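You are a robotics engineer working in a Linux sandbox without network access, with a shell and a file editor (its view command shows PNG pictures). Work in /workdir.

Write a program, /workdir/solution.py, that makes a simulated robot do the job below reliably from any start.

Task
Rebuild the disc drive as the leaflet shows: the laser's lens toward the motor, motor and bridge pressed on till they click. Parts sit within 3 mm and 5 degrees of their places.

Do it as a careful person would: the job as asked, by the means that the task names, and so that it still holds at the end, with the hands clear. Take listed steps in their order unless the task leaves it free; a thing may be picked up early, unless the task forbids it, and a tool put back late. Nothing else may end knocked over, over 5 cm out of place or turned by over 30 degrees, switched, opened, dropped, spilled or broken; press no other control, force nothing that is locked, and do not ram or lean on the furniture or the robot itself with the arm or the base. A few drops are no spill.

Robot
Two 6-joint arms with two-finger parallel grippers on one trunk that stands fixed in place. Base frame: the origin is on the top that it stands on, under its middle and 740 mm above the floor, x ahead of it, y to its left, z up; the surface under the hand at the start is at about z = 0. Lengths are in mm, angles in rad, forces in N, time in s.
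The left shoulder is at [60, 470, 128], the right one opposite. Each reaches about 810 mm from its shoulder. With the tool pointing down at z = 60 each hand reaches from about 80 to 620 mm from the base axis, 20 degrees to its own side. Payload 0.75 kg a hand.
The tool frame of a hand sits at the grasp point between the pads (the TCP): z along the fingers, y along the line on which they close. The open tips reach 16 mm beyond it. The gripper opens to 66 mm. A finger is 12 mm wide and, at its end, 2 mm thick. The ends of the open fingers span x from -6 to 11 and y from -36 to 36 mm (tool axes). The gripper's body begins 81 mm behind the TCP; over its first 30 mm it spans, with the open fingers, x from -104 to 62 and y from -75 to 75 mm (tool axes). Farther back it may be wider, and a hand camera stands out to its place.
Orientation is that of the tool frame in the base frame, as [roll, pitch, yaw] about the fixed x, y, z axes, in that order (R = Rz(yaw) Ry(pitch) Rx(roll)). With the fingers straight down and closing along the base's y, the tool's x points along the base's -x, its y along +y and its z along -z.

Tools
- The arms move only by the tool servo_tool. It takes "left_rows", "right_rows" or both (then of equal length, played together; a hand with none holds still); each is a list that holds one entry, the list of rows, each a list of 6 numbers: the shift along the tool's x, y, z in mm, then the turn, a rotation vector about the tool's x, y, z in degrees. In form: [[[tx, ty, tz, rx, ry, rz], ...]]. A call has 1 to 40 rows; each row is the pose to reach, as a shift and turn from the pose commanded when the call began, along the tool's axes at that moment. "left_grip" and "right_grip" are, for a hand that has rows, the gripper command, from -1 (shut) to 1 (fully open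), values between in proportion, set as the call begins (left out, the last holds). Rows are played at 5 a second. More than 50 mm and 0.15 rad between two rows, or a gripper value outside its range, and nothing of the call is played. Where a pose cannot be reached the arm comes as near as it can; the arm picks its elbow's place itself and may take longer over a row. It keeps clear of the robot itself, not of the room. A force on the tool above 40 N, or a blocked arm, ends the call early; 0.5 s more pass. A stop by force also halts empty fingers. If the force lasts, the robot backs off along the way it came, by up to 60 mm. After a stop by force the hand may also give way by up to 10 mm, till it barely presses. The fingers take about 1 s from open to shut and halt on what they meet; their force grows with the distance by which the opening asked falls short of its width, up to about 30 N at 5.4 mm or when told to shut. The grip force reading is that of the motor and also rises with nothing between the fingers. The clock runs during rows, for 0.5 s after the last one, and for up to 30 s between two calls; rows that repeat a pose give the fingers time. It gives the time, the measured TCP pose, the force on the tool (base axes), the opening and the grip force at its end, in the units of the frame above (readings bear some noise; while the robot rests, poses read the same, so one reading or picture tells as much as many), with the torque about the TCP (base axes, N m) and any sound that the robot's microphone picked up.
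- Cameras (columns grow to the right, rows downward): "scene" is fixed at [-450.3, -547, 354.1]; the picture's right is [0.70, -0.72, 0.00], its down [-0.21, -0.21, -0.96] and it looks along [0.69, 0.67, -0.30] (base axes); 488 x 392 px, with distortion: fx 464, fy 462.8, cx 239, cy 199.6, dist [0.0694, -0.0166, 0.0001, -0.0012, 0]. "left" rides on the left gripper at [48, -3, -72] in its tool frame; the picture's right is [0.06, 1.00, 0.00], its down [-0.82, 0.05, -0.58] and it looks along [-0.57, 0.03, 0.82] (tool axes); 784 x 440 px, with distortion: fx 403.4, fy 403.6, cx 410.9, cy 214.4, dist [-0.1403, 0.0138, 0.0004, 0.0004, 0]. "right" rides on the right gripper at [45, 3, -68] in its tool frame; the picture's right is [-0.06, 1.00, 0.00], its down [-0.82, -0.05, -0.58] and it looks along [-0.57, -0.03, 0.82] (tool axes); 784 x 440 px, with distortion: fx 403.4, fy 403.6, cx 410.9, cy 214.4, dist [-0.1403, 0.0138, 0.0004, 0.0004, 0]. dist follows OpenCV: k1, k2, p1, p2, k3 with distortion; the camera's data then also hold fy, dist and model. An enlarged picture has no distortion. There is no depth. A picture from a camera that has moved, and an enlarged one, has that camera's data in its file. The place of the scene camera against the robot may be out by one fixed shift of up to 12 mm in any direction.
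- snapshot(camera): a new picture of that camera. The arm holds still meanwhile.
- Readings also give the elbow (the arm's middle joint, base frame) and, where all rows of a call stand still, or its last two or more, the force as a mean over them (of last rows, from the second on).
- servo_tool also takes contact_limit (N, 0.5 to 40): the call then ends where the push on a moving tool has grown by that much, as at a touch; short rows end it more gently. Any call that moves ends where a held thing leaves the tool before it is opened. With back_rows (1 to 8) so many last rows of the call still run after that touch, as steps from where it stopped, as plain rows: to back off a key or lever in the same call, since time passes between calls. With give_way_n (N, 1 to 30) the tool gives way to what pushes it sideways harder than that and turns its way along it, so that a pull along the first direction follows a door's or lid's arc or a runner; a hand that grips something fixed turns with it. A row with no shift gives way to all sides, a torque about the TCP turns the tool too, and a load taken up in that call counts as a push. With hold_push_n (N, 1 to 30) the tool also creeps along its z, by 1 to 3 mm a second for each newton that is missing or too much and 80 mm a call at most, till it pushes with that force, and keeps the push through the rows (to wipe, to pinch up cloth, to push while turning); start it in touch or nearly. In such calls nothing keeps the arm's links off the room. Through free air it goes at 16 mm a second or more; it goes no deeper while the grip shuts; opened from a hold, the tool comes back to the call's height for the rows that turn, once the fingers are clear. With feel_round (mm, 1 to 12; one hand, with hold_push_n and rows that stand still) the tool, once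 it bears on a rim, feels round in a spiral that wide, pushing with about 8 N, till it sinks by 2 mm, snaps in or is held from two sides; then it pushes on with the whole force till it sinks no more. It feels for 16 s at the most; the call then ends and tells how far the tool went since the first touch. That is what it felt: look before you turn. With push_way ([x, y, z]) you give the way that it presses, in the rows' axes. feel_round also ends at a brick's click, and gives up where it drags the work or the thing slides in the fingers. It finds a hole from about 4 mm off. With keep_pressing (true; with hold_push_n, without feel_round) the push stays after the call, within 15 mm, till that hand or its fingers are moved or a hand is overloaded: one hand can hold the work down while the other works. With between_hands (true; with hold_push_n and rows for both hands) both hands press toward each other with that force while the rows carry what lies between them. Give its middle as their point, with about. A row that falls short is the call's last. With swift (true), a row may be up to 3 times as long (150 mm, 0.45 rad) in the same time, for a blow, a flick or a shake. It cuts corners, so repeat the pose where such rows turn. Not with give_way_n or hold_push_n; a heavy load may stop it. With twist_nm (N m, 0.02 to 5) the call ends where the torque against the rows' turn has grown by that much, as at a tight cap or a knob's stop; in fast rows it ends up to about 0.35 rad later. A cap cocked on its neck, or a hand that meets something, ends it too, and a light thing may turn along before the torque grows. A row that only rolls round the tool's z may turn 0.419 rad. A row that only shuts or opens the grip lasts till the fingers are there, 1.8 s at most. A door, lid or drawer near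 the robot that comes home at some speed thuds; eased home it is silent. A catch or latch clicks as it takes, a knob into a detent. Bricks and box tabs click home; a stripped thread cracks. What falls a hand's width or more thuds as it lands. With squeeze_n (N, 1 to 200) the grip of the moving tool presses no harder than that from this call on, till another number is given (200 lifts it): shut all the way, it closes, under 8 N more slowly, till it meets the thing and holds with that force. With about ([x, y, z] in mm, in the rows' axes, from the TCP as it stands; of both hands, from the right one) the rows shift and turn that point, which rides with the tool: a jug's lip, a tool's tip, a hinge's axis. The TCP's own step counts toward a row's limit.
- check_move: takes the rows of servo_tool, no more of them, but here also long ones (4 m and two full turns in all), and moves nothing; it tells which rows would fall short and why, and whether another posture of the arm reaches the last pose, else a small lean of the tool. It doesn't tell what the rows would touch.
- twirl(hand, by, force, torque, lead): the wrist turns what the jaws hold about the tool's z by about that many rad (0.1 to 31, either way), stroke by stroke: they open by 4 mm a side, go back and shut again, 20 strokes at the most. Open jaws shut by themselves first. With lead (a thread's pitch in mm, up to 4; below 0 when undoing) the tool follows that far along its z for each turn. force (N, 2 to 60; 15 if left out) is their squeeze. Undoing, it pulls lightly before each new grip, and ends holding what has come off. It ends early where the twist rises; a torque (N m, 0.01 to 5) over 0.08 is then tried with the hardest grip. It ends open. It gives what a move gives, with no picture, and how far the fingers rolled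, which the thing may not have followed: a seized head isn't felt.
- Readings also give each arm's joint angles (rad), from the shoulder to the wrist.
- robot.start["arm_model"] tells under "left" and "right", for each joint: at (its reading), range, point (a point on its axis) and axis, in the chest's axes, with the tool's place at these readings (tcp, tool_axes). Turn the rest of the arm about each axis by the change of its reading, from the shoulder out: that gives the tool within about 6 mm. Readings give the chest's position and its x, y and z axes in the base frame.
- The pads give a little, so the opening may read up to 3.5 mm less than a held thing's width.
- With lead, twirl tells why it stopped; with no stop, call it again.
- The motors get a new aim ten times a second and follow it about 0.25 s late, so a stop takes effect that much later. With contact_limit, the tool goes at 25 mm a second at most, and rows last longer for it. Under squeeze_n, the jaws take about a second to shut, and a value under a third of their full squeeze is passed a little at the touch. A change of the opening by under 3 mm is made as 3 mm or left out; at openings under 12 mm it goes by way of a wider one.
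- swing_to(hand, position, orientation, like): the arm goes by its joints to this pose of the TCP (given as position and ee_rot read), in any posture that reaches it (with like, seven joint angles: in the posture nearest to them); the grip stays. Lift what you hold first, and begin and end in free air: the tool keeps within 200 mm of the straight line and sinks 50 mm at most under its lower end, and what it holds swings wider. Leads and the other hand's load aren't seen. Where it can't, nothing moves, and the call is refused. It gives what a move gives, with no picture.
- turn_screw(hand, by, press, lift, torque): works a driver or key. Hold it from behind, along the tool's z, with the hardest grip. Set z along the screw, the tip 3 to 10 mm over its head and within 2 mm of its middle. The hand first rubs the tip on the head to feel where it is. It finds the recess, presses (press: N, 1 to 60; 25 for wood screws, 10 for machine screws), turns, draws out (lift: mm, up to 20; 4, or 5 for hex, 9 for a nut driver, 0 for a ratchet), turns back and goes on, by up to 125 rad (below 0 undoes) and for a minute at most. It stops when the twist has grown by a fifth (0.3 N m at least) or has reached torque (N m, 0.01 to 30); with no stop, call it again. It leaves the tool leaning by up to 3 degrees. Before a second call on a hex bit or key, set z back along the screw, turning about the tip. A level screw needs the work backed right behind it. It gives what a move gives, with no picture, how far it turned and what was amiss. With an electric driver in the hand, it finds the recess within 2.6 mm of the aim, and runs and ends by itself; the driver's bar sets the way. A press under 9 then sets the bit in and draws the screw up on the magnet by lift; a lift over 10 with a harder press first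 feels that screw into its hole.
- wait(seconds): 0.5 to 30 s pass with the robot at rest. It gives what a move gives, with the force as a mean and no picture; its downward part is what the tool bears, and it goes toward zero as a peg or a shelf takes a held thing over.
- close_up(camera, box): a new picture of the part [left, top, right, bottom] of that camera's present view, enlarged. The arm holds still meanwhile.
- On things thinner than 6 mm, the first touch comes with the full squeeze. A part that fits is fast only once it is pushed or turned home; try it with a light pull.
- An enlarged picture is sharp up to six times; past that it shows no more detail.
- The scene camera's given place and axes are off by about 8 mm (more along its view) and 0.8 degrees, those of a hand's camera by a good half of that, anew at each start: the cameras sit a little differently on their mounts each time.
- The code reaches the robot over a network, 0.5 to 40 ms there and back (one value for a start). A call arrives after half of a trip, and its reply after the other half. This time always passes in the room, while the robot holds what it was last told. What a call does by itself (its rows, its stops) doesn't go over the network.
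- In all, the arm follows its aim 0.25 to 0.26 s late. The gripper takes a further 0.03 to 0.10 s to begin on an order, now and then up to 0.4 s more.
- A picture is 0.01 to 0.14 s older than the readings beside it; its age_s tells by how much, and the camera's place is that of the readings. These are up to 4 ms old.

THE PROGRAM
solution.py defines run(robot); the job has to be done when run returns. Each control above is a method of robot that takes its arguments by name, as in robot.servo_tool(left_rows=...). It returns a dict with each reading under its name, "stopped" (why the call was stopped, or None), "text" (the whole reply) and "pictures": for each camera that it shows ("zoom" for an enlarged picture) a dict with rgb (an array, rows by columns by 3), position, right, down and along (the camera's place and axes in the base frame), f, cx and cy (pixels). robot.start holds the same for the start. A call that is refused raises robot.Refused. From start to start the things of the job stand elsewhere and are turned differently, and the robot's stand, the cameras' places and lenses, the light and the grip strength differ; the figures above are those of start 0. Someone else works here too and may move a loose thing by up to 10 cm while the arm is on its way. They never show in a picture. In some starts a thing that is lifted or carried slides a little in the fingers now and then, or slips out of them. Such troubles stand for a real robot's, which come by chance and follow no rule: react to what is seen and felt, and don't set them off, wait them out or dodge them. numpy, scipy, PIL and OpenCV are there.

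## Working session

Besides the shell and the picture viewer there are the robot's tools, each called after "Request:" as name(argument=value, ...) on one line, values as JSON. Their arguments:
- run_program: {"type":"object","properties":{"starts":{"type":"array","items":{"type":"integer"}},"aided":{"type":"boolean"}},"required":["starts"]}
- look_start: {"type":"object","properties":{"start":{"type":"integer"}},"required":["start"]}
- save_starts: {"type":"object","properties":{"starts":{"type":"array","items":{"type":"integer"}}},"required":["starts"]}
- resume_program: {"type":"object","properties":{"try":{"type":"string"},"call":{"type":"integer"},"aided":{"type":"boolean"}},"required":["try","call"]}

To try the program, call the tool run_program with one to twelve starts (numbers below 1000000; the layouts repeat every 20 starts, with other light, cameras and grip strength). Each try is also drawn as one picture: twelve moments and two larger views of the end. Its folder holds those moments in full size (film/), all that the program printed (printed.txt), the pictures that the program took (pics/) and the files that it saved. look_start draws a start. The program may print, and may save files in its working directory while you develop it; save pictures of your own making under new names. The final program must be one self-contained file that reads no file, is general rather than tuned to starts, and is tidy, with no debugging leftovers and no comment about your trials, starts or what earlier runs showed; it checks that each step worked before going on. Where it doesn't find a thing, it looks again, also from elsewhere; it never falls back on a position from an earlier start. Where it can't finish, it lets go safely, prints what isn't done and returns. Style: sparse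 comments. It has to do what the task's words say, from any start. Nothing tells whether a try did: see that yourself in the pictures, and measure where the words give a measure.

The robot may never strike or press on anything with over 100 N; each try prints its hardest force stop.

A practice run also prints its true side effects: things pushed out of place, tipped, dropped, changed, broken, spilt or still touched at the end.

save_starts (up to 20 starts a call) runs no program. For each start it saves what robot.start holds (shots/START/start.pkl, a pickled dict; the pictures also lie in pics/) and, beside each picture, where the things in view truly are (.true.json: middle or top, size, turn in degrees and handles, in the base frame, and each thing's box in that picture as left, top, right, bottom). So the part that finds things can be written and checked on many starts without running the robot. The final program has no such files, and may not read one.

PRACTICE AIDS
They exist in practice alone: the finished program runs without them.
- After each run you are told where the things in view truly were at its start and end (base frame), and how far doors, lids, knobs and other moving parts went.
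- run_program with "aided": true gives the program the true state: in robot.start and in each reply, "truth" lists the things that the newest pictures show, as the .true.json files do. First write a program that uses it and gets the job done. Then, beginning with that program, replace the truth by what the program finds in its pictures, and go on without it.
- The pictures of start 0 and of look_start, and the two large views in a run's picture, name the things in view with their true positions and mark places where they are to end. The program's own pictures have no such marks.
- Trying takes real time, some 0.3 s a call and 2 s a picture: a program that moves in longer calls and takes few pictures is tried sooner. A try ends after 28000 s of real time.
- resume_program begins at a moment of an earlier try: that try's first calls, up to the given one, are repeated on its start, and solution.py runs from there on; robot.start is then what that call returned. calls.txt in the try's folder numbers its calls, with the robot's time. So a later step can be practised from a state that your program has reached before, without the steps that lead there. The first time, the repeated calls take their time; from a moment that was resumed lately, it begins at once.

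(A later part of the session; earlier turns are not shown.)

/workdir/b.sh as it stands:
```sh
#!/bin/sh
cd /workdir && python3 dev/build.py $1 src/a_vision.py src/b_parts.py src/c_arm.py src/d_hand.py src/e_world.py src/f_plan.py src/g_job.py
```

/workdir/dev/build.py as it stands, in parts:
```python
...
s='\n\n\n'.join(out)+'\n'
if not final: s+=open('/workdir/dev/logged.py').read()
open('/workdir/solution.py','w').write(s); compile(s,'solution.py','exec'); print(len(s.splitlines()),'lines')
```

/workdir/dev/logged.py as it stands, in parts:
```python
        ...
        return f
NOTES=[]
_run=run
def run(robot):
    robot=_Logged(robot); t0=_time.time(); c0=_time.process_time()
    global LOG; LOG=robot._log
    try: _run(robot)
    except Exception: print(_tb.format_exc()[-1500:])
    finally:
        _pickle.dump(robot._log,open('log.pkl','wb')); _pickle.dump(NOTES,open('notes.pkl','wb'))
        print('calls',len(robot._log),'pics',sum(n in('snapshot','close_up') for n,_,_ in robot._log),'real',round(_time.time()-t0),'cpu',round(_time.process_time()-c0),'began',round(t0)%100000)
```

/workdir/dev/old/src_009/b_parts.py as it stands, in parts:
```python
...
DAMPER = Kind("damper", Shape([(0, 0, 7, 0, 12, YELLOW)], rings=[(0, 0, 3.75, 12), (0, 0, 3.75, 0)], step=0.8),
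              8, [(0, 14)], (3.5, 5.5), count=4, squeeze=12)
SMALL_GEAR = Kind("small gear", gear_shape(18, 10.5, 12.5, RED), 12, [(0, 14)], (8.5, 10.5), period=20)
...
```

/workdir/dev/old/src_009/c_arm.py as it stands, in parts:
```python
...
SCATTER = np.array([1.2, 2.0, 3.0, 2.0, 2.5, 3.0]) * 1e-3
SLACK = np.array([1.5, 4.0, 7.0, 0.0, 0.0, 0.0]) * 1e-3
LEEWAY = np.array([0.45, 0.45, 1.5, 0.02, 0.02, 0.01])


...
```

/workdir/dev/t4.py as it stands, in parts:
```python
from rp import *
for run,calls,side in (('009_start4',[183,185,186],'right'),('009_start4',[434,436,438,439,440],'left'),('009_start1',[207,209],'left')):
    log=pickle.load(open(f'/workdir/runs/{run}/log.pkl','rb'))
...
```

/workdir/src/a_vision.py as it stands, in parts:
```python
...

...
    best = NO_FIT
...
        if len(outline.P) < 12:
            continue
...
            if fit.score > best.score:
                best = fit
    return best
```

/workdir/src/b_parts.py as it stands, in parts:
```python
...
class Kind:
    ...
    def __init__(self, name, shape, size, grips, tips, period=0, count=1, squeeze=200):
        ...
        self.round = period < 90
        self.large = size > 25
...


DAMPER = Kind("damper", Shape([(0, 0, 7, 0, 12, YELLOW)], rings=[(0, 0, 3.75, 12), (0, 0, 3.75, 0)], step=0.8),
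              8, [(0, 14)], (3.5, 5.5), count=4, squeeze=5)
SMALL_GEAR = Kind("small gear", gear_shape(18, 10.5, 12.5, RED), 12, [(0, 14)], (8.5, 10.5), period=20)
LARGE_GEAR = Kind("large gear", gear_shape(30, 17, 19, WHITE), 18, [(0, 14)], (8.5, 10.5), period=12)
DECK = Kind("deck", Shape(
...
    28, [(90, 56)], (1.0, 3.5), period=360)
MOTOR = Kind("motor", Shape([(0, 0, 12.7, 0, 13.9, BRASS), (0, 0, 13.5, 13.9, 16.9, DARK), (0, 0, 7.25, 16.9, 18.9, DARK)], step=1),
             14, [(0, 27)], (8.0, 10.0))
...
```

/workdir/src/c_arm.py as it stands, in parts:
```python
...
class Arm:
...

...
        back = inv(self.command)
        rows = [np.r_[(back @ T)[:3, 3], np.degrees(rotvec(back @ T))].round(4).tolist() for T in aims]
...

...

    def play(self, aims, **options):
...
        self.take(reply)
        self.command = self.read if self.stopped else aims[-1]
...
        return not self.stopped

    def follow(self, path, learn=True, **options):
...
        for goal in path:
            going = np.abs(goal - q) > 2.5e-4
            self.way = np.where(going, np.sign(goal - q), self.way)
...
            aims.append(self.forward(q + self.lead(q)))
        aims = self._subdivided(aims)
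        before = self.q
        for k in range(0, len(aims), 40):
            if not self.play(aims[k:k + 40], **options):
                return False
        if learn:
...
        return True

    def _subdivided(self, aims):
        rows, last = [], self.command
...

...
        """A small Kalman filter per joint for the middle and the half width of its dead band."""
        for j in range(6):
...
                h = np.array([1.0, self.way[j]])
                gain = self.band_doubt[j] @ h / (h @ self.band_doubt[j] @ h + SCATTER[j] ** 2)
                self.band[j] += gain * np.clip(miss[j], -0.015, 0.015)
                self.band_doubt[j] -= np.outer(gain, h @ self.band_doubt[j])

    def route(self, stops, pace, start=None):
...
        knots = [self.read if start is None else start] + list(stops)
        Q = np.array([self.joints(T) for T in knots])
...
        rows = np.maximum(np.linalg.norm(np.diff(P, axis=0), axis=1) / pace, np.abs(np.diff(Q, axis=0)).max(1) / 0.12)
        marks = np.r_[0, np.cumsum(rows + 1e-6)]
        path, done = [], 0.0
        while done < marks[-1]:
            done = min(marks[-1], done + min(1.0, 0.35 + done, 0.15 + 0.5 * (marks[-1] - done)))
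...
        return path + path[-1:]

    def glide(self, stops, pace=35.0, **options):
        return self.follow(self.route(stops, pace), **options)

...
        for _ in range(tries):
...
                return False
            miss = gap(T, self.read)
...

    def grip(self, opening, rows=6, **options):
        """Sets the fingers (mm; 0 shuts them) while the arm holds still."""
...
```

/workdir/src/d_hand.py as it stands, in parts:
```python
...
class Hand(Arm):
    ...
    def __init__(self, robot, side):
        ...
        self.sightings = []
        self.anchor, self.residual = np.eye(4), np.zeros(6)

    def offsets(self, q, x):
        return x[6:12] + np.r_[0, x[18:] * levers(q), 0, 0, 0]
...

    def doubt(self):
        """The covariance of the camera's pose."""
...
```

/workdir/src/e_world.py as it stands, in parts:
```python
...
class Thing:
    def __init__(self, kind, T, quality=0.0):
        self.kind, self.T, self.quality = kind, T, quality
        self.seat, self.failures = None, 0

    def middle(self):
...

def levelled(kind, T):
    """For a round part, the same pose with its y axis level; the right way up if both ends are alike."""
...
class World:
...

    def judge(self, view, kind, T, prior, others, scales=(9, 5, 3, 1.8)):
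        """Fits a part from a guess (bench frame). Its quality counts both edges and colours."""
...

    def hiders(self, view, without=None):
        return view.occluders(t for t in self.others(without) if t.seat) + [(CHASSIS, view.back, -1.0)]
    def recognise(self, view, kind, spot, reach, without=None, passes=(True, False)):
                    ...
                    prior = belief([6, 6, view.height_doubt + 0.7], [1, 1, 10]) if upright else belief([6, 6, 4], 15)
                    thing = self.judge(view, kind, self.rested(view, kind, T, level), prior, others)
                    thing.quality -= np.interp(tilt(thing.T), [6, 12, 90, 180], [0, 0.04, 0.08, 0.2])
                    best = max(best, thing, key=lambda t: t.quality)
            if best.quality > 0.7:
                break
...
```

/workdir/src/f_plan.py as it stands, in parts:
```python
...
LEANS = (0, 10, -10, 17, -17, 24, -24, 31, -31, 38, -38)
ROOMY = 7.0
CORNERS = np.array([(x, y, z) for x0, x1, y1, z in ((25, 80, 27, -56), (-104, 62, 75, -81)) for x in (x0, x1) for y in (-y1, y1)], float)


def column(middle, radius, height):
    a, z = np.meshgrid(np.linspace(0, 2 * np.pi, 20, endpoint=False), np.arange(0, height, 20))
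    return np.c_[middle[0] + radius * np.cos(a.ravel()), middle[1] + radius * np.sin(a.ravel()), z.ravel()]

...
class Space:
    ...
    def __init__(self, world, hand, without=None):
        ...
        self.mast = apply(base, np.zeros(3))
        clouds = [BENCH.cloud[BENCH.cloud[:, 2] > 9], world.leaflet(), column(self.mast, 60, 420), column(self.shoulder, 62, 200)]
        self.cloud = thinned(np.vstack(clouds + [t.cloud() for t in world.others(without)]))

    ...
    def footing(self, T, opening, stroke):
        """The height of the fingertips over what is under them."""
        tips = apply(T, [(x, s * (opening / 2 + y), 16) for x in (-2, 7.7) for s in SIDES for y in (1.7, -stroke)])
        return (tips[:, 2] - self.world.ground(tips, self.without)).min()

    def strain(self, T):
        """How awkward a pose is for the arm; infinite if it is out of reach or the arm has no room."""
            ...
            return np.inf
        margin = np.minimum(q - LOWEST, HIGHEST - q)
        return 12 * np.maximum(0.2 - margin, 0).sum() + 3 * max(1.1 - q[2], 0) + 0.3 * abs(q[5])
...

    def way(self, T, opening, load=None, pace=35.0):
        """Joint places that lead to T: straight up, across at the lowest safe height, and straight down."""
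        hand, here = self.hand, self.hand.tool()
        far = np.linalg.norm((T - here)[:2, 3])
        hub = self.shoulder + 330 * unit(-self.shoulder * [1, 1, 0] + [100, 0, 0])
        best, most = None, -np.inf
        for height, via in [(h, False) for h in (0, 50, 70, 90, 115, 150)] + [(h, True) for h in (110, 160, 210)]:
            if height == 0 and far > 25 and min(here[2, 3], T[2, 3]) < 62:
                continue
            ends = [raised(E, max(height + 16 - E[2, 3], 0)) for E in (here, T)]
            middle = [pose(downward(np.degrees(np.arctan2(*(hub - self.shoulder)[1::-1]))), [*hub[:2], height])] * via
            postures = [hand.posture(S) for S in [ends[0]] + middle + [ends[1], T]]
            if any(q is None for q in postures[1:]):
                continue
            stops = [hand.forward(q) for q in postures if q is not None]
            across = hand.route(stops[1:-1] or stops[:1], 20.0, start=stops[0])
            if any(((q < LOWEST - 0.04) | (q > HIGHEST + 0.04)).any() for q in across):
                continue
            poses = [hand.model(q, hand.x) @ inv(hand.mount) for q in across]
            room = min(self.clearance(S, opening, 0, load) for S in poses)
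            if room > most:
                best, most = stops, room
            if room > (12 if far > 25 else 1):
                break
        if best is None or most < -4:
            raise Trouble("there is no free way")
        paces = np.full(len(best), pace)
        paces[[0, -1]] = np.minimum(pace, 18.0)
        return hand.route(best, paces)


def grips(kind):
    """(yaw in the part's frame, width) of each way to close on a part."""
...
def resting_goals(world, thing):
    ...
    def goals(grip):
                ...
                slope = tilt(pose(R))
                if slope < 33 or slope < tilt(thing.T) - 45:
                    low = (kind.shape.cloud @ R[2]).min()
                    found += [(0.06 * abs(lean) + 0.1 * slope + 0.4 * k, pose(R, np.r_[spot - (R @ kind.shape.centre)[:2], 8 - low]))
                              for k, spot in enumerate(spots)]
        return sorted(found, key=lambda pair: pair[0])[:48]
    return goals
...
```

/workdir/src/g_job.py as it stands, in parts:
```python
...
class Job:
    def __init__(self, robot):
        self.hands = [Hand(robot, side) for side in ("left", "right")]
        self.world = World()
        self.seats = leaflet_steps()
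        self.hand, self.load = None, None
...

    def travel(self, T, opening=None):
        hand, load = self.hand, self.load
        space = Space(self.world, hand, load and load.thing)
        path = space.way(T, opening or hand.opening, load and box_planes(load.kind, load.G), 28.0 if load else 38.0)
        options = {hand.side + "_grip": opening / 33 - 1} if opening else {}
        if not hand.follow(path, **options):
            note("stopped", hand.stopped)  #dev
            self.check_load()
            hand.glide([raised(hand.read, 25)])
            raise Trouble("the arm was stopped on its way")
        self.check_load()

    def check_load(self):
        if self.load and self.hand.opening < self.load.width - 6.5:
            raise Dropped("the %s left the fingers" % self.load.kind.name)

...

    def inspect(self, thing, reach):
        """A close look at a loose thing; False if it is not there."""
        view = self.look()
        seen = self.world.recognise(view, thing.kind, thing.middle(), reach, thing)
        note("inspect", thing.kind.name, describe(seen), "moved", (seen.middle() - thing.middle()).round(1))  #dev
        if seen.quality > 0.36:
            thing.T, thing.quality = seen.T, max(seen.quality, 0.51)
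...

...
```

```bash
cd /workdir; cp -r src dev/old/src_009; python3 - <<'E'
import re
s=open('src/c_arm.py').read()
s=s.replace('''SLACK = np.array([1.5, 4.0, 7.0, 0.0, 0.0, 0.0]) * 1e-3
LEEWAY = np.array([0.45, 0.45, 1.5, 0.02, 0.02, 0.01])
''','')
i=s.index('    def play(self'); j=s.index('    def _subdivided')
s=s[:i]+'''    def _rows(self, aims):
        back = inv(self.command)
        rows = [np.r_[(back @ T)[:3, 3], np.degrees(rotvec(back @ T))].round(4).tolist() for T in aims]
        return {self.side + "_rows": [rows]}

    def allows(self, path):
        """Whether the arm stays clear of the robot itself along these joint places."""
        aims = self._subdivided([self.forward(q) for q in path])
        return "short" not in self.robot.check_move(**self._rows(aims[::-1 - len(aims) // 40][::-1]))["text"]

    def play(self, aims, **options):
        """Sends commanded poses as they are; True if nothing stopped it."""
        reply = self.robot.servo_tool(**self._rows(aims), **options)
        self.take(reply)
        self.command = self.read if self.stopped else aims[-1]
        if not self.stopped and "out of reach" in reply["text"]:
            self.stopped, self.command = "out of reach", self.forward(self.q + self.lead(self.q))
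        self.sounds += "".join(line for line in reply["text"].lower().splitlines() if "click" in line or "sound" in line)
        return not self.stopped

    def follow(self, path, learn=True, **options):
        """Goes through these joint places."""
        aims, q, turned_joints = [], self.q, np.zeros(6, bool)
        for goal in path:
            going = np.abs(goal - q) > 2.5e-4
            self.way = np.where(going, np.sign(goal - q), self.way)
            q, turned_joints = np.where(going, goal, q), turned_joints | going
            aims.append(self.forward(q + self.lead(q)))
        aims = self._subdivided(aims)
        before = self.q
        for k in range(0, len(aims), 40):
            if not self.play(aims[k:k + 40], **options):
                return False
        if learn:
            self._learn(np.linalg.norm(q - before), q - self.q, turned_joints)
        return True

'''+s[j:]
i=s.index('    def _learn'); j=s.index('    def grip(')
s=s[:i]+'''    def _learn(self, travel, miss, turned_joints):
        """A small Kalman filter per joint for the middle and the half width of its dead band."""
        for j in range(6):
            self.band_doubt[j] += np.diag([(0.008 * travel) ** 2 + 9e-4 ** 2, (0.001 * travel) ** 2 + 1e-4 ** 2])
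            if turned_joints[j]:
                h = np.array([1.0, self.way[j]])
                gain = self.band_doubt[j] @ h / (h @ self.band_doubt[j] @ h + SCATTER[j] ** 2)
                self.band[j] += gain * np.clip(miss[j], -0.015, 0.015)
                self.band_doubt[j] -= np.outer(gain, h @ self.band_doubt[j])

    def route(self, stops, pace, start=None):
        """Joint places through the stops, swinging round the shoulder and eased in and out; pace is in mm a row, for each leg."""
        knots = [self.read if start is None else start] + list(stops)
        Q = np.array([self.joints(T) for T in knots])
        P = np.array([T[:3, 3] for T in knots]) - self.shoulder
        polar = np.c_[np.hypot(P[:, 0], P[:, 1]), np.unwrap(np.arctan2(P[:, 1], P[:, 0])), P[:, 2]]
        rows = np.maximum(np.linalg.norm(np.diff(P, axis=0), axis=1) / pace, np.abs(np.diff(Q, axis=0)).max(1) / 0.12)
        marks = np.r_[0, np.cumsum(rows + 1e-6)]
        path, done = [], 0.0
        while done < marks[-1]:
            done = min(marks[-1], done + min(1.0, 0.35 + done, 0.15 + 0.5 * (marks[-1] - done)))
            R = self.forward([np.interp(done, marks, column) for column in Q.T])[:3, :3]
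            r, a, z = (np.interp(done, marks, column) for column in polar.T)
            path.append(self.joints(pose(R, self.shoulder + [r * np.cos(a), r * np.sin(a), z])))
        return path + path[-1:]

    def glide(self, stops, pace=35.0, **options):
        return self.follow(self.route(stops, pace), **options)

    def land(self, T, within=0.7, tries=3):
        """Comes to rest at T with every joint turning as it does on the way down, so that the way on down is true."""
        q = self.joints(T)
        run = q - self.joints(raised(T, 9))
        run = np.where(run > -1e-3, 1, -1) * np.maximum(np.abs(run), 0.006)
        for _ in range(tries):
            far = int(np.linalg.norm(gap(self.forward(q - run), self.read)[:3]) / 14)
            start = [self.q + (q - run - self.q) * (k + 1) / (far + 1) for k in range(far)]
            if not self.follow(start + [q - k * run for k in (1, 1, 0.66, 0.33, 0, 0)]):
                return False
            miss = gap(T, self.read)
            if np.hypot(*miss[:2]) < within and abs(miss[2]) < 1.6:
                break
        return True

    def carry_on(self, shift, pace, **options):
        """Shifts the command, which keeps its lead."""
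        n = 1 + int(np.linalg.norm(shift[:3]) / pace)
        return self.play([moved(self.command, shift * min(k / n, 1)) for k in range(1, n + 2)], **options)

'''+s[j:]
open('src/c_arm.py','w').write(s)

s=open('src/a_vision.py').read()
i=s.index('def locate(')
s=s[:i]+'''def locate(picture, shape, guess, prior, reach=12, others=(), tries=3, depths=(0,)):
    """Like refine, for a guess that may be off by reach pixels, and by these depths along the line of sight."""
    best = NO_FIT
    for depth in depths:
        start = moved(guess, np.r_[depth * unit(apply(guess, shape.centre)), 0, 0, 0])
        outline = Outline(picture, shape, start, others)
        if len(outline.P) < 12:
            continue
        scale = np.median(apply(start, outline.P)[:, 2]) / picture.f
        for shift, _ in outline.slide(start, reach, tries):
            fit = refine(picture, shape, moved(start, np.r_[shift * scale, 0, 0, 0, 0]), guess, prior, others)
            if fit.score > best.score:
                best = fit
    return best
'''
open('src/a_vision.py','w').write(s)

s=open('src/b_parts.py').read()
i=s.index('DECK = Kind('); j=s.index('MOTOR = Kind(')
s=s[:i]+'''DECK = Kind("deck", Shape(
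    [(-56, 56, -28, 28, 0, 3.75, DARK), (-20, 0, 16.6, 3.75, 8.75, WHITE)] + [(-37.8, 40.1, *span(s, 25.6, 28), 3.75, 10.55, DARK) for s in SIDES],
    [(0, 44, *span(s, 20.3, 23.8), 5, 8, DARK) for s in SIDES] + [(10.45, 39.9, *span(s, 16.35, 19.6), 3.75, 7.26, WHITE) for s in SIDES]
    + [(-20, 0, 14.75, 3.75, 8.77, DARK), (10.45, 13.7, -19.6, 19.6, 3.75, 7.26, WHITE), (36.5, 39.9, -19.6, 19.6, 3.75, 7.26, WHITE)],
    [(s * 48, t * 20, 3.1, 3.75) for s in SIDES for t in SIDES] + [(-20, 0, 14.75, 8.76)],
    oblong(13.7, 36.5, -16.35, 16.35, 7.3) + [((x, -18, 8.8), (x, 18, 8.8)) for x in (10.45, 39.9)], 1.5),
    28, [(90, 56)], (1.0, 3.5), period=360)
'''+s[j:]
s=s.replace('count=4, squeeze=12','count=4, squeeze=5')
s=s.replace('''        self.large = size > 25
''','''        self.large = size > 25
        self.depths = (0, -2, 2, -4, 4, -6, 6) if self.large else (0, -2, 2)
''')
open('src/b_parts.py','w').write(s)
E
cat dev/t_see.py; cat dev/replay.py
```

```text
from replay import *
from e_world import *
import d_hand
d_hand.note=lambda *a:None
F=Fake('004'); H={h:Hand(F,h) for h in('left','right')}; W=World()
for n in [31,19,29,3,13,37,47,58,68,118,122,129,73,89,111]:
    h=H[F.P[n]['hand']]; F.at(n,h); v=h.look(); t=time.time(); W.things=[]; W.notice(v); print('pic',n,round(time.time()-t,2),'s')
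print(W.leaflet_ys[[0,-1]],len(W.leaflet_ys))
from bundle import *
import time, pickle
from d_hand import *
class Fake:
    def __init__(s,run):
        import glob
        s.log,s.P=load(run); s.start=dict(s.log[0][2]); d=glob.glob(f'/workdir/runs/{run}*')[0]
        s.start['pictures']={c:{**p,'rgb':cv2.imread(f'{d}/pics/000_{c}.png')[:,:,::-1].copy()} for c,p in s.start['pictures'].items()}
    def at(s,n,hand):
        s.n=n; hand.take(s.P[n]['read'])
    def snapshot(s,camera):
        p=s.P[s.n]; return {'pictures':{camera:{**p,'rgb':cv2.imread(p['file'])[:,:,::-1].copy()}}}
if __name__=='__main__':
    F=Fake('004'); H={h:Hand(F,h) for h in('left','right')}
    for n in [31,19,29]+list(range(34,70))+[118,122,129]+list(range(70,117)):
        if n not in F.P or F.P[n]['zoom']: continue
        h=H[F.P[n]['hand']]; F.at(n,h); t=time.time(); v=h.look(); print('   pic',n,round(time.time()-t,2),'s',v.picture.cast,np.sqrt(np.diag(h.doubt()))[:3])
    for h in H.values(): print(h.x[:3],np.degrees(h.x[3:12]),h.x[12:15],np.degrees(h.x[15:]))
```

```bash
cd /workdir; python3 - <<'E'
s=open('src/e_world.py').read()
i=s.index('    def judge('); j=s.index('    def hiders(')
s=s[:i]+'''    def judge(self, view, kind, T, prior, others, thorough=False):
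        """Fits a part from a guess (bench frame). Its quality counts both edges and colours."""
        guess, prior = view.back @ T, turned(prior, view.back)
        fits = [refine(view.picture, kind.shape, G, G, prior, others, (9, 5, 3, 1.8)) for G in kind.phases(guess)]
        if thorough:
            guess = guess if kind.period == 360 else max(fits, key=lambda f: f.score).T
            fits.append(locate(view.picture, kind.shape, guess, prior, 14, others, 2, kind.depths))
        fit = max(fits, key=lambda f: f.score)
        if fit.count < 20:
            return Thing(kind, T)
        thing = Thing(kind, levelled(kind, view.camera @ fit.T))
        thing.edges, thing.colours = fit.score, max(match(view.picture, kind.shape, [fit.T], 0)[0][0], 0)
        thing.quality = thing.edges * np.sqrt(thing.colours) - np.interp(tilt(thing.T), [6, 12, 90, 180], [0, 0.04, 0.08, 0.2])
        return thing

'''+s[j:]
s=s.replace('''                    thing = self.judge(view, kind, self.rested(view, kind, T, level), prior, others)
                    thing.quality -= np.interp(tilt(thing.T), [6, 12, 90, 180], [0, 0.04, 0.08, 0.2])
                    best = max(best, thing, key=lambda t: t.quality)
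''','''                    best = better(best, self.judge(view, kind, self.rested(view, kind, T, level), prior, others))
            if kind.period == 360 and best.quality > 0.15:
                best = better(best, self.judge(view, kind, best.T, belief(5, 4), others, thorough=True))
''')
s=s.replace('''        self.seat, self.failures = None, 0
''','''        self.edges = self.colours = 0.0
        self.seat, self.failures = None, 0
''')
s=s.replace('''def levelled(kind, T):''','''def better(*things):
    return max(things, key=lambda t: t.quality)


def levelled(kind, T):''')
open('src/e_world.py','w').write(s)
s=open('src/b_parts.py').read()
s=s.replace('''if self.large else (0, -2, 2)
''','''if self.large else (0, -2, 2)

    def phases(self, T):
        """A gear's pose for each way that its teeth may stand."""
        return [T @ pose(spin(a)) for a in (range(0, self.period, 4) if 0 < self.period < 90 else [0])]
''')
open('src/b_parts.py','w').write(s)
E
cat > dev/t_deck.py <<'E'
from rp import *
quiet()
for run,calls in(('009_start1',[3,5,7,9,152,154,158,162,181,182]),('009_start4',[3,5,7,9,356,366,394])):
    V,_=replay(run,calls,'left')
    for n,v in V.items():
        W=World()
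        for kind,p in((DECK,(-50,230,21)),(BRIDGE,(85,220,21))):
            if n in(181,182):
                if kind is BRIDGE: continue
                p=(0,22,33)
            if v.shows(np.array(p,float)+kind.shape.cloud[::9]).mean()<0.5: continue
            t=time.time(); th=W.recognise(v,kind,np.array(p)+[8,-6,0],35); print(n,kind.name,describe(th),'%.1fs'%(time.time()-t))
E
cd dev; python3 t_deck.py
```

```text
5 bridge [ 85.8 221.2  16.1] yaw 0.1 tilt 0.2 q 0.51 (e 0.61 c 0.70) 1.6s
152 deck [-48.5 231.3  17.8] yaw -0.1 tilt 0.4 q 0.67 (e 0.87 c 0.59) 1.7s
152 bridge [ 87.2 221.   17.4] yaw 0.0 tilt 0.5 q 0.62 (e 0.71 c 0.77) 1.8s
154 deck [-50.7 230.5  17. ] yaw 0.2 tilt 0.4 q 0.44 (e 0.81 c 0.30) 1.5s
158 deck [-48.6 230.9  17.6] yaw 0.0 tilt 0.3 q 0.69 (e 0.93 c 0.55) 1.7s
158 bridge [ 87.  220.9  17.2] yaw 0.1 tilt 0.5 q 0.64 (e 0.70 c 0.82) 1.9s
162 deck [-48.7 231.   17.4] yaw -0.0 tilt 0.4 q 0.67 (e 0.91 c 0.54) 2.1s
162 bridge [ 86.9 220.8  16.9] yaw 0.2 tilt 0.6 q 0.63 (e 0.69 c 0.83) 1.7s
181 deck [-13.   45.8  11.8] yaw 89.5 tilt 1.5 q 0.15 (e 0.25 c 0.34) 0.9s
182 deck [-12.9  45.8  11.7] yaw 89.4 tilt 1.8 q 0.15 (e 0.25 c 0.35) 0.9s
5 deck [-50.3 230.6  15.8] yaw -0.0 tilt 0.4 q 0.44 (e 0.68 c 0.42) 1.6s
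9 bridge [ 85.  220.8  16.9] yaw 0.5 tilt 0.7 q 0.52 (e 0.67 c 0.60) 1.4s
356 deck [-49.8 230.9  17.4] yaw -0.0 tilt 0.3 q 0.63 (e 0.85 c 0.54) 1.7s
356 bridge [ 85.9 220.8  17.1] yaw -0.1 tilt 0.2 q 0.61 (e 0.65 c 0.88) 2.0s
366 deck [-50.7 230.8  17.4] yaw -0.0 tilt 0.2 q 0.64 (e 0.90 c 0.51) 1.9s
366 bridge [ 84.9 220.7  17.1] yaw 0.0 tilt 0.4 q 0.61 (e 0.65 c 0.87) 2.4s
394 deck [-50.2 230.8  17.4] yaw -0.0 tilt 0.6 q 0.65 (e 0.91 c 0.51) 2.5s
394 bridge [ 85.4 220.7  17. ] yaw 0.0 tilt 0.4 q 0.63 (e 0.67 c 0.89) 1.9s
```

```bash
cd /workdir; python3 - <<'E'
s=open('src/f_plan.py').read()
s=s.replace('''ROOMY = 7.0
''','''ROOMY = 7.0
ELBOW_LIMIT = 520.0
''')
s=s.replace('''def column(middle, radius, height):
    a, z = np.meshgrid(np.linspace(0, 2 * np.pi, 20, endpoint=False), np.arange(0, height, 20))
''','''def column(middle, radius, bottom, top):
    a, z = np.meshgrid(np.arange(0, 2 * np.pi, 9 / radius), np.arange(top, bottom - 1, -16))
''')
s=s.replace('''        clouds = [BENCH.cloud[BENCH.cloud[:, 2] > 9], world.leaflet(), column(self.mast, 60, 420), column(self.shoulder, 62, 200)]
''','''        idle = apply(base, hand.other.read[:3, 3])
        clouds = [BENCH.cloud[BENCH.cloud[:, 2] > 9], world.leaflet(), column(self.mast, 60, 0, 420), column(self.shoulder, 50, 80, 220),
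                  column(self.shoulder, 110, 0, 80), column(idle, 90, idle[2] + 60, idle[2] + 250)]
''')
s=s.replace("for x in (-2, 7.7) for s in SIDES for y in (1.7, -stroke)])","for x in (-4.5, 10.2) for s in SIDES for y in (4.2, -stroke)])")
i=s.index('    def strain('); j=s.index('        margin = np.minimum(q - LOWEST')
s=s[:i]+'''    def cramped(self, q):
        """Whether the forearm is at the mast, or the elbow at the wall on the left."""
        elbow, wrist, _ = self.hand.links(q + self.hand.offsets(q, self.hand.x))
        return np.hypot(*np.linspace(elbow, wrist, 5)[:, :2].T).min() < 115 or apply(self.hand.from_base(), elbow)[1] > ELBOW_LIMIT

    def strain(self, T):
        """How awkward a pose is for the arm; infinite if it is out of reach or the arm has no room."""
        q = self.hand.posture(T)
        if q is None or self.cramped(q) or any((np.abs(q - barred) < 0.15).all() for barred in self.hand.barred):
            return np.inf
'''+s[j:]
i=s.index('    def way('); j=s.index('def grips(')
s=s[:i]+'''    def way(self, T, opening, load=None, pace=35.0):
        """Joint places that lead to T: straight up, across at the lowest safe height, and straight down."""
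        hand, here = self.hand, self.hand.tool()
        far = np.linalg.norm((T - here)[:2, 3])
        hub = self.shoulder + 330 * unit(-self.shoulder * [1, 1, 0] + [100, 0, 0])
        best, most = None, -4.0
        for height, via in [(h, False) for h in (0, 50, 70, 90, 115, 150)] + [(h, True) for h in (110, 160, 210)]:
            if height == 0 and far > 25 and min(here[2, 3], T[2, 3]) < 62:
                continue
            ends = [raised(E, max(height + 16 - E[2, 3], 0)) for E in (here, T)]
            middle = [pose(downward(np.degrees(np.arctan2(*(hub - self.shoulder)[1::-1]))), [*hub[:2], height])] * via
            postures = [hand.posture(S) for S in [ends[0]] + middle + [ends[1], T]]
            if any(q is None for q in postures[1:]):
                continue
            stops = [hand.forward(q) for q in postures if q is not None]
            across = hand.route(stops[1:-1] or stops[:1], 20.0, start=stops[0])
            if any(((q < LOWEST - 0.04) | (q > HIGHEST + 0.04)).any() or self.cramped(q) for q in across[4:]):
                continue
            room = min(self.clearance(hand.model(q, hand.x) @ inv(hand.mount), opening, 0, load) for q in across)
            if room > most:
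                path = hand.route(stops, np.minimum(pace, [18.0] + [pace] * (len(stops) - 2) + [18.0][:len(stops) - 1]))
                if hand.allows(path):
                    best, most = path, room
            if most > (12 if far > 25 else 1):
                break
        if best is None:
            hand.bar(T)
            raise Trouble("there is no free way")
        return best


'''+s[j:]
s=s.replace('''                if slope < 33 or slope < tilt(thing.T) - 45:
                    low = (kind.shape.cloud @ R[2]).min()
                    found += [(0.06 * abs(lean) + 0.1 * slope + 0.4 * k, pose(R, np.r_[spot - (R @ kind.shape.centre)[:2], 8 - low]))
                              for k, spot in enumerate(spots)]
''','''                rights = slope < 33 or slope < tilt(thing.T) - 45
                if rights or abs(slope - tilt(thing.T)) < 15:
                    cost, low = 0.06 * abs(lean) + (0.1 * slope if rights else 25), (kind.shape.cloud @ R[2]).min()
                    found += [(cost + 0.4 * k, pose(R, np.r_[spot - (R @ kind.shape.centre)[:2], 8 - low])) for k, spot in enumerate(spots)]
''')
open('src/f_plan.py','w').write(s)

s=open('src/d_hand.py').read()
s=s.replace('''        self.anchor, self.residual = np.eye(4), np.zeros(6)
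''','''        self.anchor, self.residual = np.eye(4), np.zeros(6)
        self.other, self.barred = None, []
''')
s=s.replace('''    def doubt(self):''','''    def bar(self, T):
        """Keeps later plans away from a pose that could not be reached."""
        self.barred += [q for q in [self.posture(T)] if q is not None]

    def doubt(self):''')
open('src/d_hand.py','w').write(s)

s=open('src/g_job.py').read()
s=s.replace('''        self.world = World()
''','''        self.hands[0].other, self.hands[1].other = self.hands[::-1]
        self.world = World()
''')
i=s.index('    def travel('); j=s.index('    def check_load(')
s=s[:i]+'''    def travel(self, T, opening=None):
        hand, load = self.hand, self.load
        if opening and opening < hand.opening - 3:
            hand.grip(opening, 2)
        space = Space(self.world, hand, load and load.thing)
        if not hand.follow(space.way(T, hand.opening, load and box_planes(load.kind, load.G), 28.0 if load else 38.0)):
            note("stopped", hand.stopped)  #dev
            self.check_load()
            hand.glide([raised(hand.read, 25)])
            raise Trouble("the arm was stopped on its way")
        self.check_load()
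        if opening and opening > hand.opening + 3:
            hand.grip(opening, 2)

'''+s[j:]
i=s.index('    def inspect('); j=s.index('    # ---- putting')
s=s[:i]+'''    def inspect(self, thing, reach):
        """A close look at a loose thing; False if it is not there."""
        view, world = self.look(), self.world
        seen = world.recognise(view, thing.kind, thing.middle(), reach, thing)
        if seen.quality < 0.6:
            seen = better(seen, world.judge(view, thing.kind, thing.T, belief(4, 5), world.hiders(view, thing), thorough=True))
        note("inspect", thing.kind.name, describe(seen), "moved", (seen.middle() - thing.middle()).round(1))  #dev
        if seen.quality > 0.36 or (seen.edges > 0.66 and seen.colours > 0.08):
            thing.T, thing.quality = seen.T, max(seen.quality, 0.51)
            world.review(view, thing)
            return True
        world.duds.append((thing.kind, thing.middle()))
        self.lose(thing, 110)
        world.notice(view)
        self.survey.saw(view)
        return False

    def approach(self, thing, seat):
        """Brings a hand over the thing, with a plan that rests on a close look."""
        plan = self.plan(thing, seat)
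        for _ in range(5):
            self.use(plan.hand)
            over = backed(plan.pick, 45)
            self.travel(over, open_for(plan.width))
            if not self.inspect(thing, 35 if thing.kind.large else 20):
                raise Trouble("the %s is not where it was seen" % thing.kind.name)
            width, plan = plan.width, self.plan(thing, seat, plan.pick)
            x = gap(backed(plan.pick, 45), over)
            if plan.hand is self.hand and plan.width == width and np.linalg.norm(x[:3]) < 14 and np.linalg.norm(x[3:]) < 0.15:
                if self.hand.allows([self.hand.posture(plan.pick)]):
                    return plan
                self.hand.bar(plan.pick)
                plan = self.plan(thing, seat)
        raise Trouble("the %s could not be approached" % thing.kind.name)

    def take(self, thing, plan):
        hand, kind = self.hand, thing.kind
        hand.glide([hand.reading(backed(plan.pick, d)) for d in (28, 16)], 10.0)
        hand.glide([hand.reading(plan.pick)], 4.0, learn=False, contact_limit=14)
        miss = gap(hand.tool(), plan.pick)[:3]
        note("take miss", miss.round(1), hand.stopped, hand.force)  #dev
        if miss[2] > 1.5 and not hand.stopped:
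            hand.carry_on(np.r_[0, 0, 0.5 - miss[2], 0, 0, 0], 4.0)
        if miss[2] < 4:
            G = inv(hand.tool()) @ thing.T
            hand.grip(0, 8, squeeze_n=kind.squeeze)
            note("gripped", hand.opening, hand.grip_force)  #dev
            if plan.width - 6 < hand.opening < plan.width + 3:
                G[1, 3] -= apply(G, kind.shape.centre)[1]
                self.load = Load(thing, G, plan.width)
                hand.glide([hand.reading(raised(hand.tool(), 14))], 6.0)
                return self.check_load()
            hand.grip(open_for(plan.width), squeeze_n=200)
        hand.glide([backed(hand.read, 30)], 10.0)
        raise Trouble("the fingers missed the %s" % kind.name)

'''+s[j:]
i=s.index('        guesses = [to_camera'); j=s.index('        if fit.score < 0.5:')
s=s[:i]+'''        depths = (0,) if load.sighted or kind.round else kind.depths
        fit = max((locate(view.picture, shape, G, prior, 16, (), 2, depths) for G in kind.phases(to_camera @ load.G)), key=lambda f: f.score)
'''+s[j:]
s=s.replace('''        hand, load = self.hand, self.load
        view = self.look()
        shape, to_camera = load.kind.shape, inv(hand.mount)
        prior = turned(belief([2.5, 0.7, 2.5], [1.5, 4, 1.5 if not load.kind.round else 6]), to_camera)
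''','''        hand, load, kind = self.hand, self.load, self.load.kind
        view = self.look()
        shape, to_camera = kind.shape, inv(hand.mount)
        prior = turned(belief([2.5, 0.7, 2.5], [1.5, 4, 6 if kind.round else 1.5]), to_camera)
''')
s=s.replace("depths = (0,) if load.sighted or kind.round else kind.depths","depths = (0,) if kind.round else kind.depths")
i=s.index('    def aim('); j=s.index('    def recover(')
s=s[:i]+'''    def aim(self, goal, height):
        """The tool pose that holds the load so high over the goal; a round part keeps its turn and a slight tilt."""
        load = self.load
        if load.kind.round:
            M = self.hand.tool() @ load.G
            righting = unit(np.cross(M[:3, 2], UP)) * np.radians(max(tilt(M) - 1.5, 0))
            goal = pose(rot(righting) @ M[:3, :3], goal[:3, 3])
        return raised(goal, height) @ inv(load.G)

    def line_up(self, seat, height, tightness):
        """Brings the load straight over its seat; tightness is what the plan took the pose at the seat to cost."""
        hand = self.hand
        space = Space(self.world, hand, self.load.thing)
        for k in range(6):
            M = self.sight_load()
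            aside, up, turn = misplacement(seat, M)
            note("line up", (M[:3, 3] - seat.T[:3, 3]).round(1), "turn %.1f" % turn)  #dev
            if tilt(M) > 30 or space.cost(self.aim(seat.T, 0), loosened(self.load.width), 4, 45) > tightness + 15:
                raise Trouble("the %s has shifted in the fingers" % seat.kind.name)
            slack = 1 + 0.2 * k
            if k and aside < 0.7 * slack and abs(up - height) < 3 and turn < (0.6 if seat.kind.large else 3.0) * slack:
                break
            hand.land(hand.reading(self.aim(seat.T, height)))
            self.check_load()

    def lower(self, seat, height):
        """Goes straight down with the load; True if it has then sunk into its seat about so far."""
        hand = self.hand
        drop = (hand.tool() @ self.load.G)[2, 3] - seat.T[2, 3] - height
        hand.carry_on(gap(hand.reading(raised(hand.tool(), -drop)), hand.read), 2.5, contact_limit=18)
        self.check_load()
        M = self.sight_load()
        aside, up, turn = misplacement(seat, M)
        note("lowered to", height, (M[:3, 3] - seat.T[:3, 3]).round(1), "turn %.1f" % turn, "force", hand.force, hand.stopped, hand.sounds)  #dev
        return aside < 2.5 and up < max(height + 4, 4.5 if seat.clicks else 0)

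    def insert(self, seat, tightness):
        hand = self.hand
        for _ in range(4):
            self.line_up(seat, seat.depth + 3.5, tightness)
            if (seat.depth < 10 or self.lower(seat, seat.depth - 8)) and self.lower(seat, -1.5):
                return
            hand.glide([hand.reading(raised(hand.tool(), seat.T[2, 3] + seat.depth + 8 - (hand.tool() @ self.load.G)[2, 3]))], 5.0)
        raise Trouble("the %s would not go in" % seat.kind.name)

    def press(self, clicks=1):
        """Presses down harder and harder until it has clicked, and eases off again."""
        hand = self.hand
        down = gap(hand.reading(raised(hand.tool(), -1)), hand.read)
        light, before = hand.command, hand.read
        while hand.sounds.count("click") < clicks and hand.force[2] < 33 and np.linalg.norm(gap(hand.command, light)[:3]) < 24:
            free = hand.carry_on(down * np.clip((37 - hand.force[2]) / 5, 1, 3), 1.5)
            note("press", gap(hand.read, before)[:3].round(1), hand.force, hand.stopped, hand.sounds)  #dev
            if not free:
                break
        if not hand.stopped:
            hand.carry_on(gap(light, hand.command) + 0.8 * gap(hand.read, before), 4.0)
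        return hand.sounds.count("click") >= clicks

    def release(self):
        hand, load = self.hand, self.load
        load.thing.T = hand.tool() @ load.G
        hand.grip(loosened(load.width), 4, squeeze_n=200)
        self.load = None
        clear = raised(hand.tool(), 24)
        hand.glide([hand.reading(clear), hand.reading(backed(clear, 20))], np.array([8.0, 14.0]))

    def put_down(self, goal):
        """Sets the load down on a free place."""
        hand, load = self.hand, self.load
        self.travel(raised(goal, 14) @ inv(load.G))
        lowest = apply(self.sight_load(), load.kind.shape.cloud)[:, 2].min()
        hand.glide([hand.reading(raised(hand.tool(), 8.5 - lowest))], 4.0, learn=False, contact_limit=14)
        self.release()
        self.inspect(load.thing, 25)

    def verify(self, seat, thing):
        view = self.look()
        seen = self.world.judge(view, seat.kind, seat.T, belief([3, 3, 2], [3, 3, 6]), self.world.hiders(view, thing), thorough=True)
        aside, up, turn = misplacement(seat, seen.T)
        note("verify", seat.kind.name, describe(seen), "off", (seen.T[:3, 3] - seat.T[:3, 3]).round(1))  #dev
        NOTES.append(("seat", len(LOG) - 1, seat.kind.name, view.back @ seen.T, view.camera, seen.quality, self.hand.mount, self.hand.opening))  #dev
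        if seen.edges > 0.5 and seen.colours > 0.08 and aside < 2.5 and up < 2.5 and turn < 5:
            thing.T, thing.seat, seat.part = seat.T, seat, thing
        else:
            self.inspect(thing, 20)
            raise Trouble("the %s does not sit right" % seat.kind.name)

    def fit(self, seat):
        thing = self.find(seat.kind)
        thing.failures += 1
        plan = self.approach(thing, seat)
        self.take(thing, plan)
        if not plan.seat:
            thing.failures -= 1
            return self.put_down(plan.goal)
        place = plan.goal @ inv(self.load.G)
        self.travel(raised(place, seat.depth + 12))
        self.hand.sounds = ""
        self.insert(seat, min(Space(self.world, self.hand, thing).cost(place, loosened(plan.width), 4, 45), 30))
        if seat.clicks:
            self.press(2 if seat.kind is BRIDGE else 1)
        self.release()
        self.verify(seat, thing)

'''+s[j:]
i=s.index('    def run(self)')
s=s[:i]+'''    def prepare(self):
        left, right = self.hands
        self.park(right)
        self.calibrate(left)
        self.search(lambda: not {DECK, BRIDGE, CLAMP} & set(self.world.missing(0.42)), 2, hands=[left])
        self.calibrate(right)
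        self.search(lambda: not self.world.missing(0.42), 7)
        for t in self.world.things: note("known", t.kind.name, describe(t))  #dev

    def assemble(self):
        for seat in self.seats:
            if seat.part: continue  #dev
            checkpoint(self, seat)  #dev
            for _ in range(7):
                try:
                    self.fit(seat)
                except Trouble as trouble:
                    self.recover(trouble)
                if seat.part:
                    break
            else:
                break
        self.park(self.hand)
        print("not fitted:", [s.kind.name for s in self.seats if not s.part])


def run(robot):
    if RESUME: return restored(robot).assemble()  #dev
    job = Job(robot)
    job.prepare()
    job.assemble()
'''
open('src/g_job.py','w').write(s)

s=open('dev/logged.py').read()
s=s.replace("NOTES=[]\n",'''NOTES=[]
RESUME=None
import io as _io, zlib as _zlib, base64 as _b64
def _t():
    return [r['time_s'] for _,_,r in LOG if 'time_s' in r][-1]
def checkpoint(job,seat):
    print(len(LOG)-1,'=====',seat.kind.name,'t',_t())
    class P(_pickle.Pickler):
        def persistent_id(s,o):
            if isinstance(o,_Logged): return 'robot'
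            if isinstance(o,Kind): return 'kind:'+o.name
            if isinstance(o,Picture): return 'picture:'+[h.side for h in job.hands if h.open_picture is o][0]
            if isinstance(o,type) and globals().get(o.__name__) is o: return 'class:'+o.__name__
    def plain(o,seen={}):
        return o
    pics={h.side:{k:v for k,v in vars(h.open_picture).items() if k not in('rgb','tone','_slopes')} for h in job.hands}
    f=_io.BytesIO(); _pickle.dump((len(LOG)-1,pics),f); P(f,2).dump(job)
    open('state_%d.bin'%(len(LOG)-1),'wb').write(_zlib.compress(f.getvalue()))
def restored(robot):
    f=_io.BytesIO(_zlib.decompress(_b64.b85decode(RESUME))); n,pics=_pickle.load(f)
    class U(_pickle.Unpickler):
        def persistent_load(s,i):
            if i=='robot': return robot
            a,b=i.split(':')
            if a=='kind': return [k for k in KINDS if k.name==b][0]
            if a=='class': return globals()[b]
            p=Picture.__new__(Picture); vars(p).update(pics[b]); return p
    job=U(f).load(); LOG[:0]=[('pad',{},{'time_s':0,'pictures':{}})]*n
    for old,new in zip(job.seats,leaflet_steps()):
        for k,v in vars(new).items():
            if k!='part': setattr(old,k,v)
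    return job
''').replace("    def plain(o,seen={}):\n        return o\n","")
open('dev/logged.py','w').write(s)
s=open('dev/build.py').read()
s=s.replace("out=[]\n","state=args.pop(0) if args[0].endswith('.bin') else None\nout=[]\n")
s=s.replace("open('/workdir/solution.py','w')","if state:\n    import base64; s=s.replace('RESUME=None','RESUME=%r'%base64.b85encode(open(state,'rb').read()))\nopen('/workdir/solution.py','w')")
open('dev/build.py','w').write(s)
E
./b.sh; cd dev; time python3 t_plan.py 0 6 10 2>&1 | cut -c1-200
```

```text
1776 lines
start 0 [225.  28.   0.]
  damper [  34. -275.    8.] 0 -1 plan right cost 4.4 seat tool [  34. -275.   29.] [ 0.1   0.14 -0.98] [-0.59 -0.79 -0.17]
      place [ 0.04  0.17 -0.98] [-0.25 -0.95 -0.17] q [ 1.19  0.79  1.02  0.02  1.16 -0.13] 1.5s
  damper [ 158. -255.    7.] 90 -1 plan right cost 36.8 rest tool [ 163. -254.   23.] [ 0.34  0.04 -0.94] [-0.93 -0.11 -0.34]
      place [ 0.3   0.17 -0.94] [-0.81 -0.47 -0.34] q [ 1.26 -0.08  2.44 -0.45  0.56  1.09] 0.6s
  damper [ -93. -214.    8.] 0 -1 plan right cost 3.7 seat tool [ -92. -211.   28.] [ 0.  0. -1.] [-0.26 -0.97  0.  ]
      place [ 0.  0. -1.] [-0. -1.  0.] q [ 1.17  0.78  1.02 -0.    1.34 -0.4 ] 1.1s
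  damper [-193. -355.    0.] 0 -1 plan right cost 5.8 seat tool [-194. -348.   19.] [ 0.04 -0.29 -0.96] [ 0.12 -0.95  0.29]
      place [-0.29  0.   -0.96] [-0.96  0.    0.29] q [1.22 0.74 1.13 0.28 1.38 1.15] 1.2s
  small gear [ 110. -272.    8.] 0 -1 plan right cost 2.9 seat tool [ 112. -270.   33.] [ 0.  0. -1.] [-0.73 -0.68  0.  ]
      place [ 0.  0. -1.] [-0.5  -0.87  0.  ] q [1.25 0.53 1.45 0.   1.16 0.2 ] 1.0s
  large gear [  99. -134.    8.] 0 -1 plan right cost 2.7 seat tool [ 100. -132.   33.] [ 0.  0. -1.] [-0.5  -0.87  0.  ]
      place [ 0.  0. -1.] [-0.87 -0.5   0.  ] q [1.31 0.51 1.5  0.   1.14 0.79] 0.9s
  deck [-50. 230.  17.] 0 -1 plan left cost 2.7 seat tool [-44. 230.  34.] [-0.17  0.   -0.98] [-0.98  0.    0.17]
      place [-0.17  0.   -0.98] [-0.98  0.    0.17] q [-1.12  0.5   1.51 -0.17  1.22 -1.05] 0.1s
  motor [  -8. -159.    9.] 0 -1 plan right cost 4.1 seat tool [  -7. -157.   35.] [ 0.  0. -1.] [-0.5  -0.87  0.  ]
      place [ 0.  0. -1.] [-0.26 -0.97  0.  ] q [ 1.3   0.75  1.01 -0.    1.39 -0.01] 1.9s
  laser block [ -61. -316.    8.] 0 -1 plan right cost 4.6 seat tool [ -63. -314.   33.] [ 0.  0. -1.] [ 0.63 -0.78  0.  ]
      place [ 0.  0. -1.] [-1.  0.  0.] q [1.22 0.8  0.9  0.   1.43 1.22] 0.2s
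  bridge [ 85. 220.  17.] 0 -1 plan left cost 1.3 seat tool [ 85. 217.  34.] [ 0.  0. -1.] [0. 1. 0.]
      place [ 0.  0. -1.] [0. 1. 0.] q [-1.26  0.46  1.46 -0.    1.22  0.32] 0.0s
  disc clamp [-43. 313.   9.] 0 -1 plan left cost 1.2 seat tool [-41. 311.  38.] [ 0.  0. -1.] [-0.64  0.77  0.  ]
      place [ 0.  0. -1.] [-0.97  0.26  0.  ] q [-1.23  0.37  1.56  0.    1.21 -0.97] 0.3s
start 6 [225.  28.   0.]
  damper [ -70. -321.    8.] 0 -1 plan right cost 4.8 seat tool [ -70. -321.   29.] [-0.08  0.15 -0.98] [ 0.45 -0.88 -0.17]
      place [ 0.04  0.17 -0.98] [-0.25 -0.95 -0.17] q [ 1.19  0.79  1.02  0.02  1.16 -0.13] 1.0s
  damper [ 126. -285.    8.] 0 -1 plan right cost 3.9 seat tool [ 128. -283.   27.] [ 0.  0. -1.] [-0.83 -0.56  0.  ]
      place [ 0.  0. -1.] [-0.71 -0.71  0.  ] q [1.35 0.82 0.94 0.   1.38 0.57] 1.0s
  damper [-111. -230.    8.] 0 -1 plan right cost 3.7 seat tool [-110. -227.   28.] [ 0.  0. -1.] [-0.29 -0.96  0.  ]
      place [ 0.  0. -1.] [-0. -1.  0.] q [ 1.17  0.78  1.02 -0.    1.34 -0.4 ] 1.4s
  damper [-145. -379.    0.] 0 -1 plan right cost 6.8 seat tool [-143. -369.   18.] [-0.11 -0.5  -0.86] [-0.18 -0.84  0.52]
      place [-0.5   0.13 -0.86] [-0.83  0.22  0.52] q [1.12 0.73 1.22 0.55 1.34 1.21] 1.5s
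  small gear [  32. -324.    9.] 0 -1 plan right cost 2.9 seat tool [  34. -322.   33.] [ 0.  0. -1.] [-0.67 -0.74  0.  ]
      place [ 0.  0. -1.] [-0.5  -0.87  0.  ] q [1.25 0.53 1.45 0.   1.16 0.2 ] 1.6s
  large gear [108.  33.   9.] 0 -1 plan left cost 3.8 seat tool [109.  30.  33.] [ 0.  0. -1.] [-0.42  0.91  0.  ]
      place [ 0.  0. -1.] [-0.26  0.97  0.  ] q [-1.33  0.62  1.3  -0.    1.22 -0.02] 3.2s
  deck [-50. 230.  17.] 0 -1 plan left cost 1.7 seat tool [-44. 230.  34.] [-0.17  0.   -0.98] [-0.98  0.    0.17]
      place [-0.17  0.   -0.98] [-0.98  0.    0.17] q [-1.12  0.5   1.51 -0.17  1.22 -1.05] 0.1s
  motor [-99. 146.   9.] 0 -1 plan left cost 2.8 seat tool [-99. 143.  35.] [ 0.  0. -1.] [-0.12  0.99  0.  ]
      place [ 0.  0. -1.] [-0.26  0.97  0.  ] q [-1.24  0.41  1.59 -0.    1.14  0.07] 1.8s
  laser block [ -66. -281.    8.] 0 -1 plan right cost 5.3 seat tool [ -64. -282.   33.] [ 0.  0. -1.] [-0.88  0.47  0.  ]
      place [ 0.  0. -1.] [-1.  0.  0.] q [1.22 0.8  0.9  0.   1.43 1.22] 0.5s
  bridge [ 85. 220.  17.] 0 -1 plan left cost 1.3 seat tool [ 85. 217.  34.] [ 0.  0. -1.] [0. 1. 0.]
      place [ 0.  0. -1.] [0. 1. 0.] q [-1.26  0.46  1.46 -0.    1.22  0.32] 0.0s
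  disc clamp [-11. 129.   9.] 0 -1 plan left cost 1.3 seat tool [-10. 126.  38.] [ 0.  0. -1.] [-0.34  0.94  0.  ]
      place [ 0.  0. -1.] [-0.97  0.26  0.  ] q [-1.23  0.37  1.56 -0.    1.21 -0.97] 0.7s
start 10 [275. -22.   0.]
  damper [ -53. -226.    8.] 0 -1 plan right cost 4.0 seat tool [ -51. -224.   28.] [ 0.  0. -1.] [-0.62 -0.79  0.  ]
      place [ 0.  0. -1.] [-0.5  -0.87  0.  ] q [1.08 0.84 0.9  0.   1.39 0.03] 1.2s
  damper [ -55. -191.    8.] 0 -1 plan right cost 3.5 seat tool [ -54. -188.   28.] [ 0.  0. -1.] [-0.44 -0.9   0.  ]
      place [ 0.  0. -1.] [-0. -1.  0.] q [ 1.24  0.68  1.21  0.    1.26 -0.33] 1.1s
  damper [-128. -248.    8.] 0 -1 plan right cost 3.5 seat tool [-127. -245.   27.] [ 0.  0. -1.] [-0.36 -0.93  0.  ]
      place [ 0.  0. -1.] [-0.5  -0.87  0.  ] q [ 1.04  0.69  1.18  0.    1.27 -0.01] 1.3s
  damper [ -99. -339.    8.] 0 -1 plan right cost 3.9 seat tool [ -95. -335.   28.] [-0.12 -0.12 -0.98] [-0.71 -0.68  0.17]
      place [-0.12 -0.12 -0.98] [-0.7  -0.7   0.17] q [1.18 0.67 1.23 0.07 1.4  0.38] 1.3s
  small gear [  17. -281.    9.] 0 -1 plan right cost 2.9 seat tool [  19. -279.   33.] [ 0.  0. -1.] [-0.77 -0.64  0.  ]
      place [ 0.  0. -1.] [-0.5  -0.87  0.  ] q [1.11 0.45 1.59 0.   1.1  0.06] 1.0s
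  large gear [110. -95.   8.] 0 -1 plan right cost 2.7 seat tool [112. -93.  33.] [ 0.  0. -1.] [-0.56 -0.83  0.  ]
      place [ 0.  0. -1.] [-0.87 -0.5   0.  ] q [ 1.17  0.41  1.66 -0.    1.07  0.65] 0.9s
  deck [-50. 230.  17.] 0 -1 plan left cost 2.7 seat tool [-44. 230.  34.] [-0.17  0.   -0.98] [-0.98  0.    0.17]
      place [-0.17  0.   -0.98] [-0.98  0.    0.17] q [-1.07  0.73  1.09 -0.16  1.4  -1.04] 0.1s
  motor [  24. -350.   13.] 88 -1 plan right cost 10.3 rest tool [  24. -369.   27.] [-0.02  0.62 -0.79] [ 0.03 -0.79 -0.62]
      place [-0.48 -0.28 -0.83] [-0.72 -0.41  0.56] q [0.8  0.42 1.79 0.15 1.51 0.22] 0.4s
  laser block [  82. -355.    5.] 27 -1 plan right cost 3.8 seat tool [  79. -342.   26.] [ 0.07 -0.45 -0.89] [ 0.14 -0.88  0.45]
      place [-0. -0. -1.] [-1.  0. -0.] q [1.09 0.69 1.11 0.   1.34 1.09] 0.2s
  bridge [ 85. 220.  17.] 0 -1 plan left cost 1.5 seat tool [ 85. 217.  34.] [ 0.  0. -1.] [0. 1. 0.]
      place [ 0.  0. -1.] [0. 1. 0.] q [-1.2   0.69  1.06 -0.    1.39  0.38] 0.0s
  disc clamp [-148.  222.    9.] 0 -1 plan left cost 1.2 seat tool [-147.  219.   38.] [ 0.  0. -1.] [-0.22  0.97  0.  ]
      place [ 0.  0. -1.] [-0.97  0.26  0.  ] q [-1.17  0.59  1.19  0.    1.36 -0.91] 0.4s
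real	0m30.193s
user	0m30.177s
sys	0m0.184s
```

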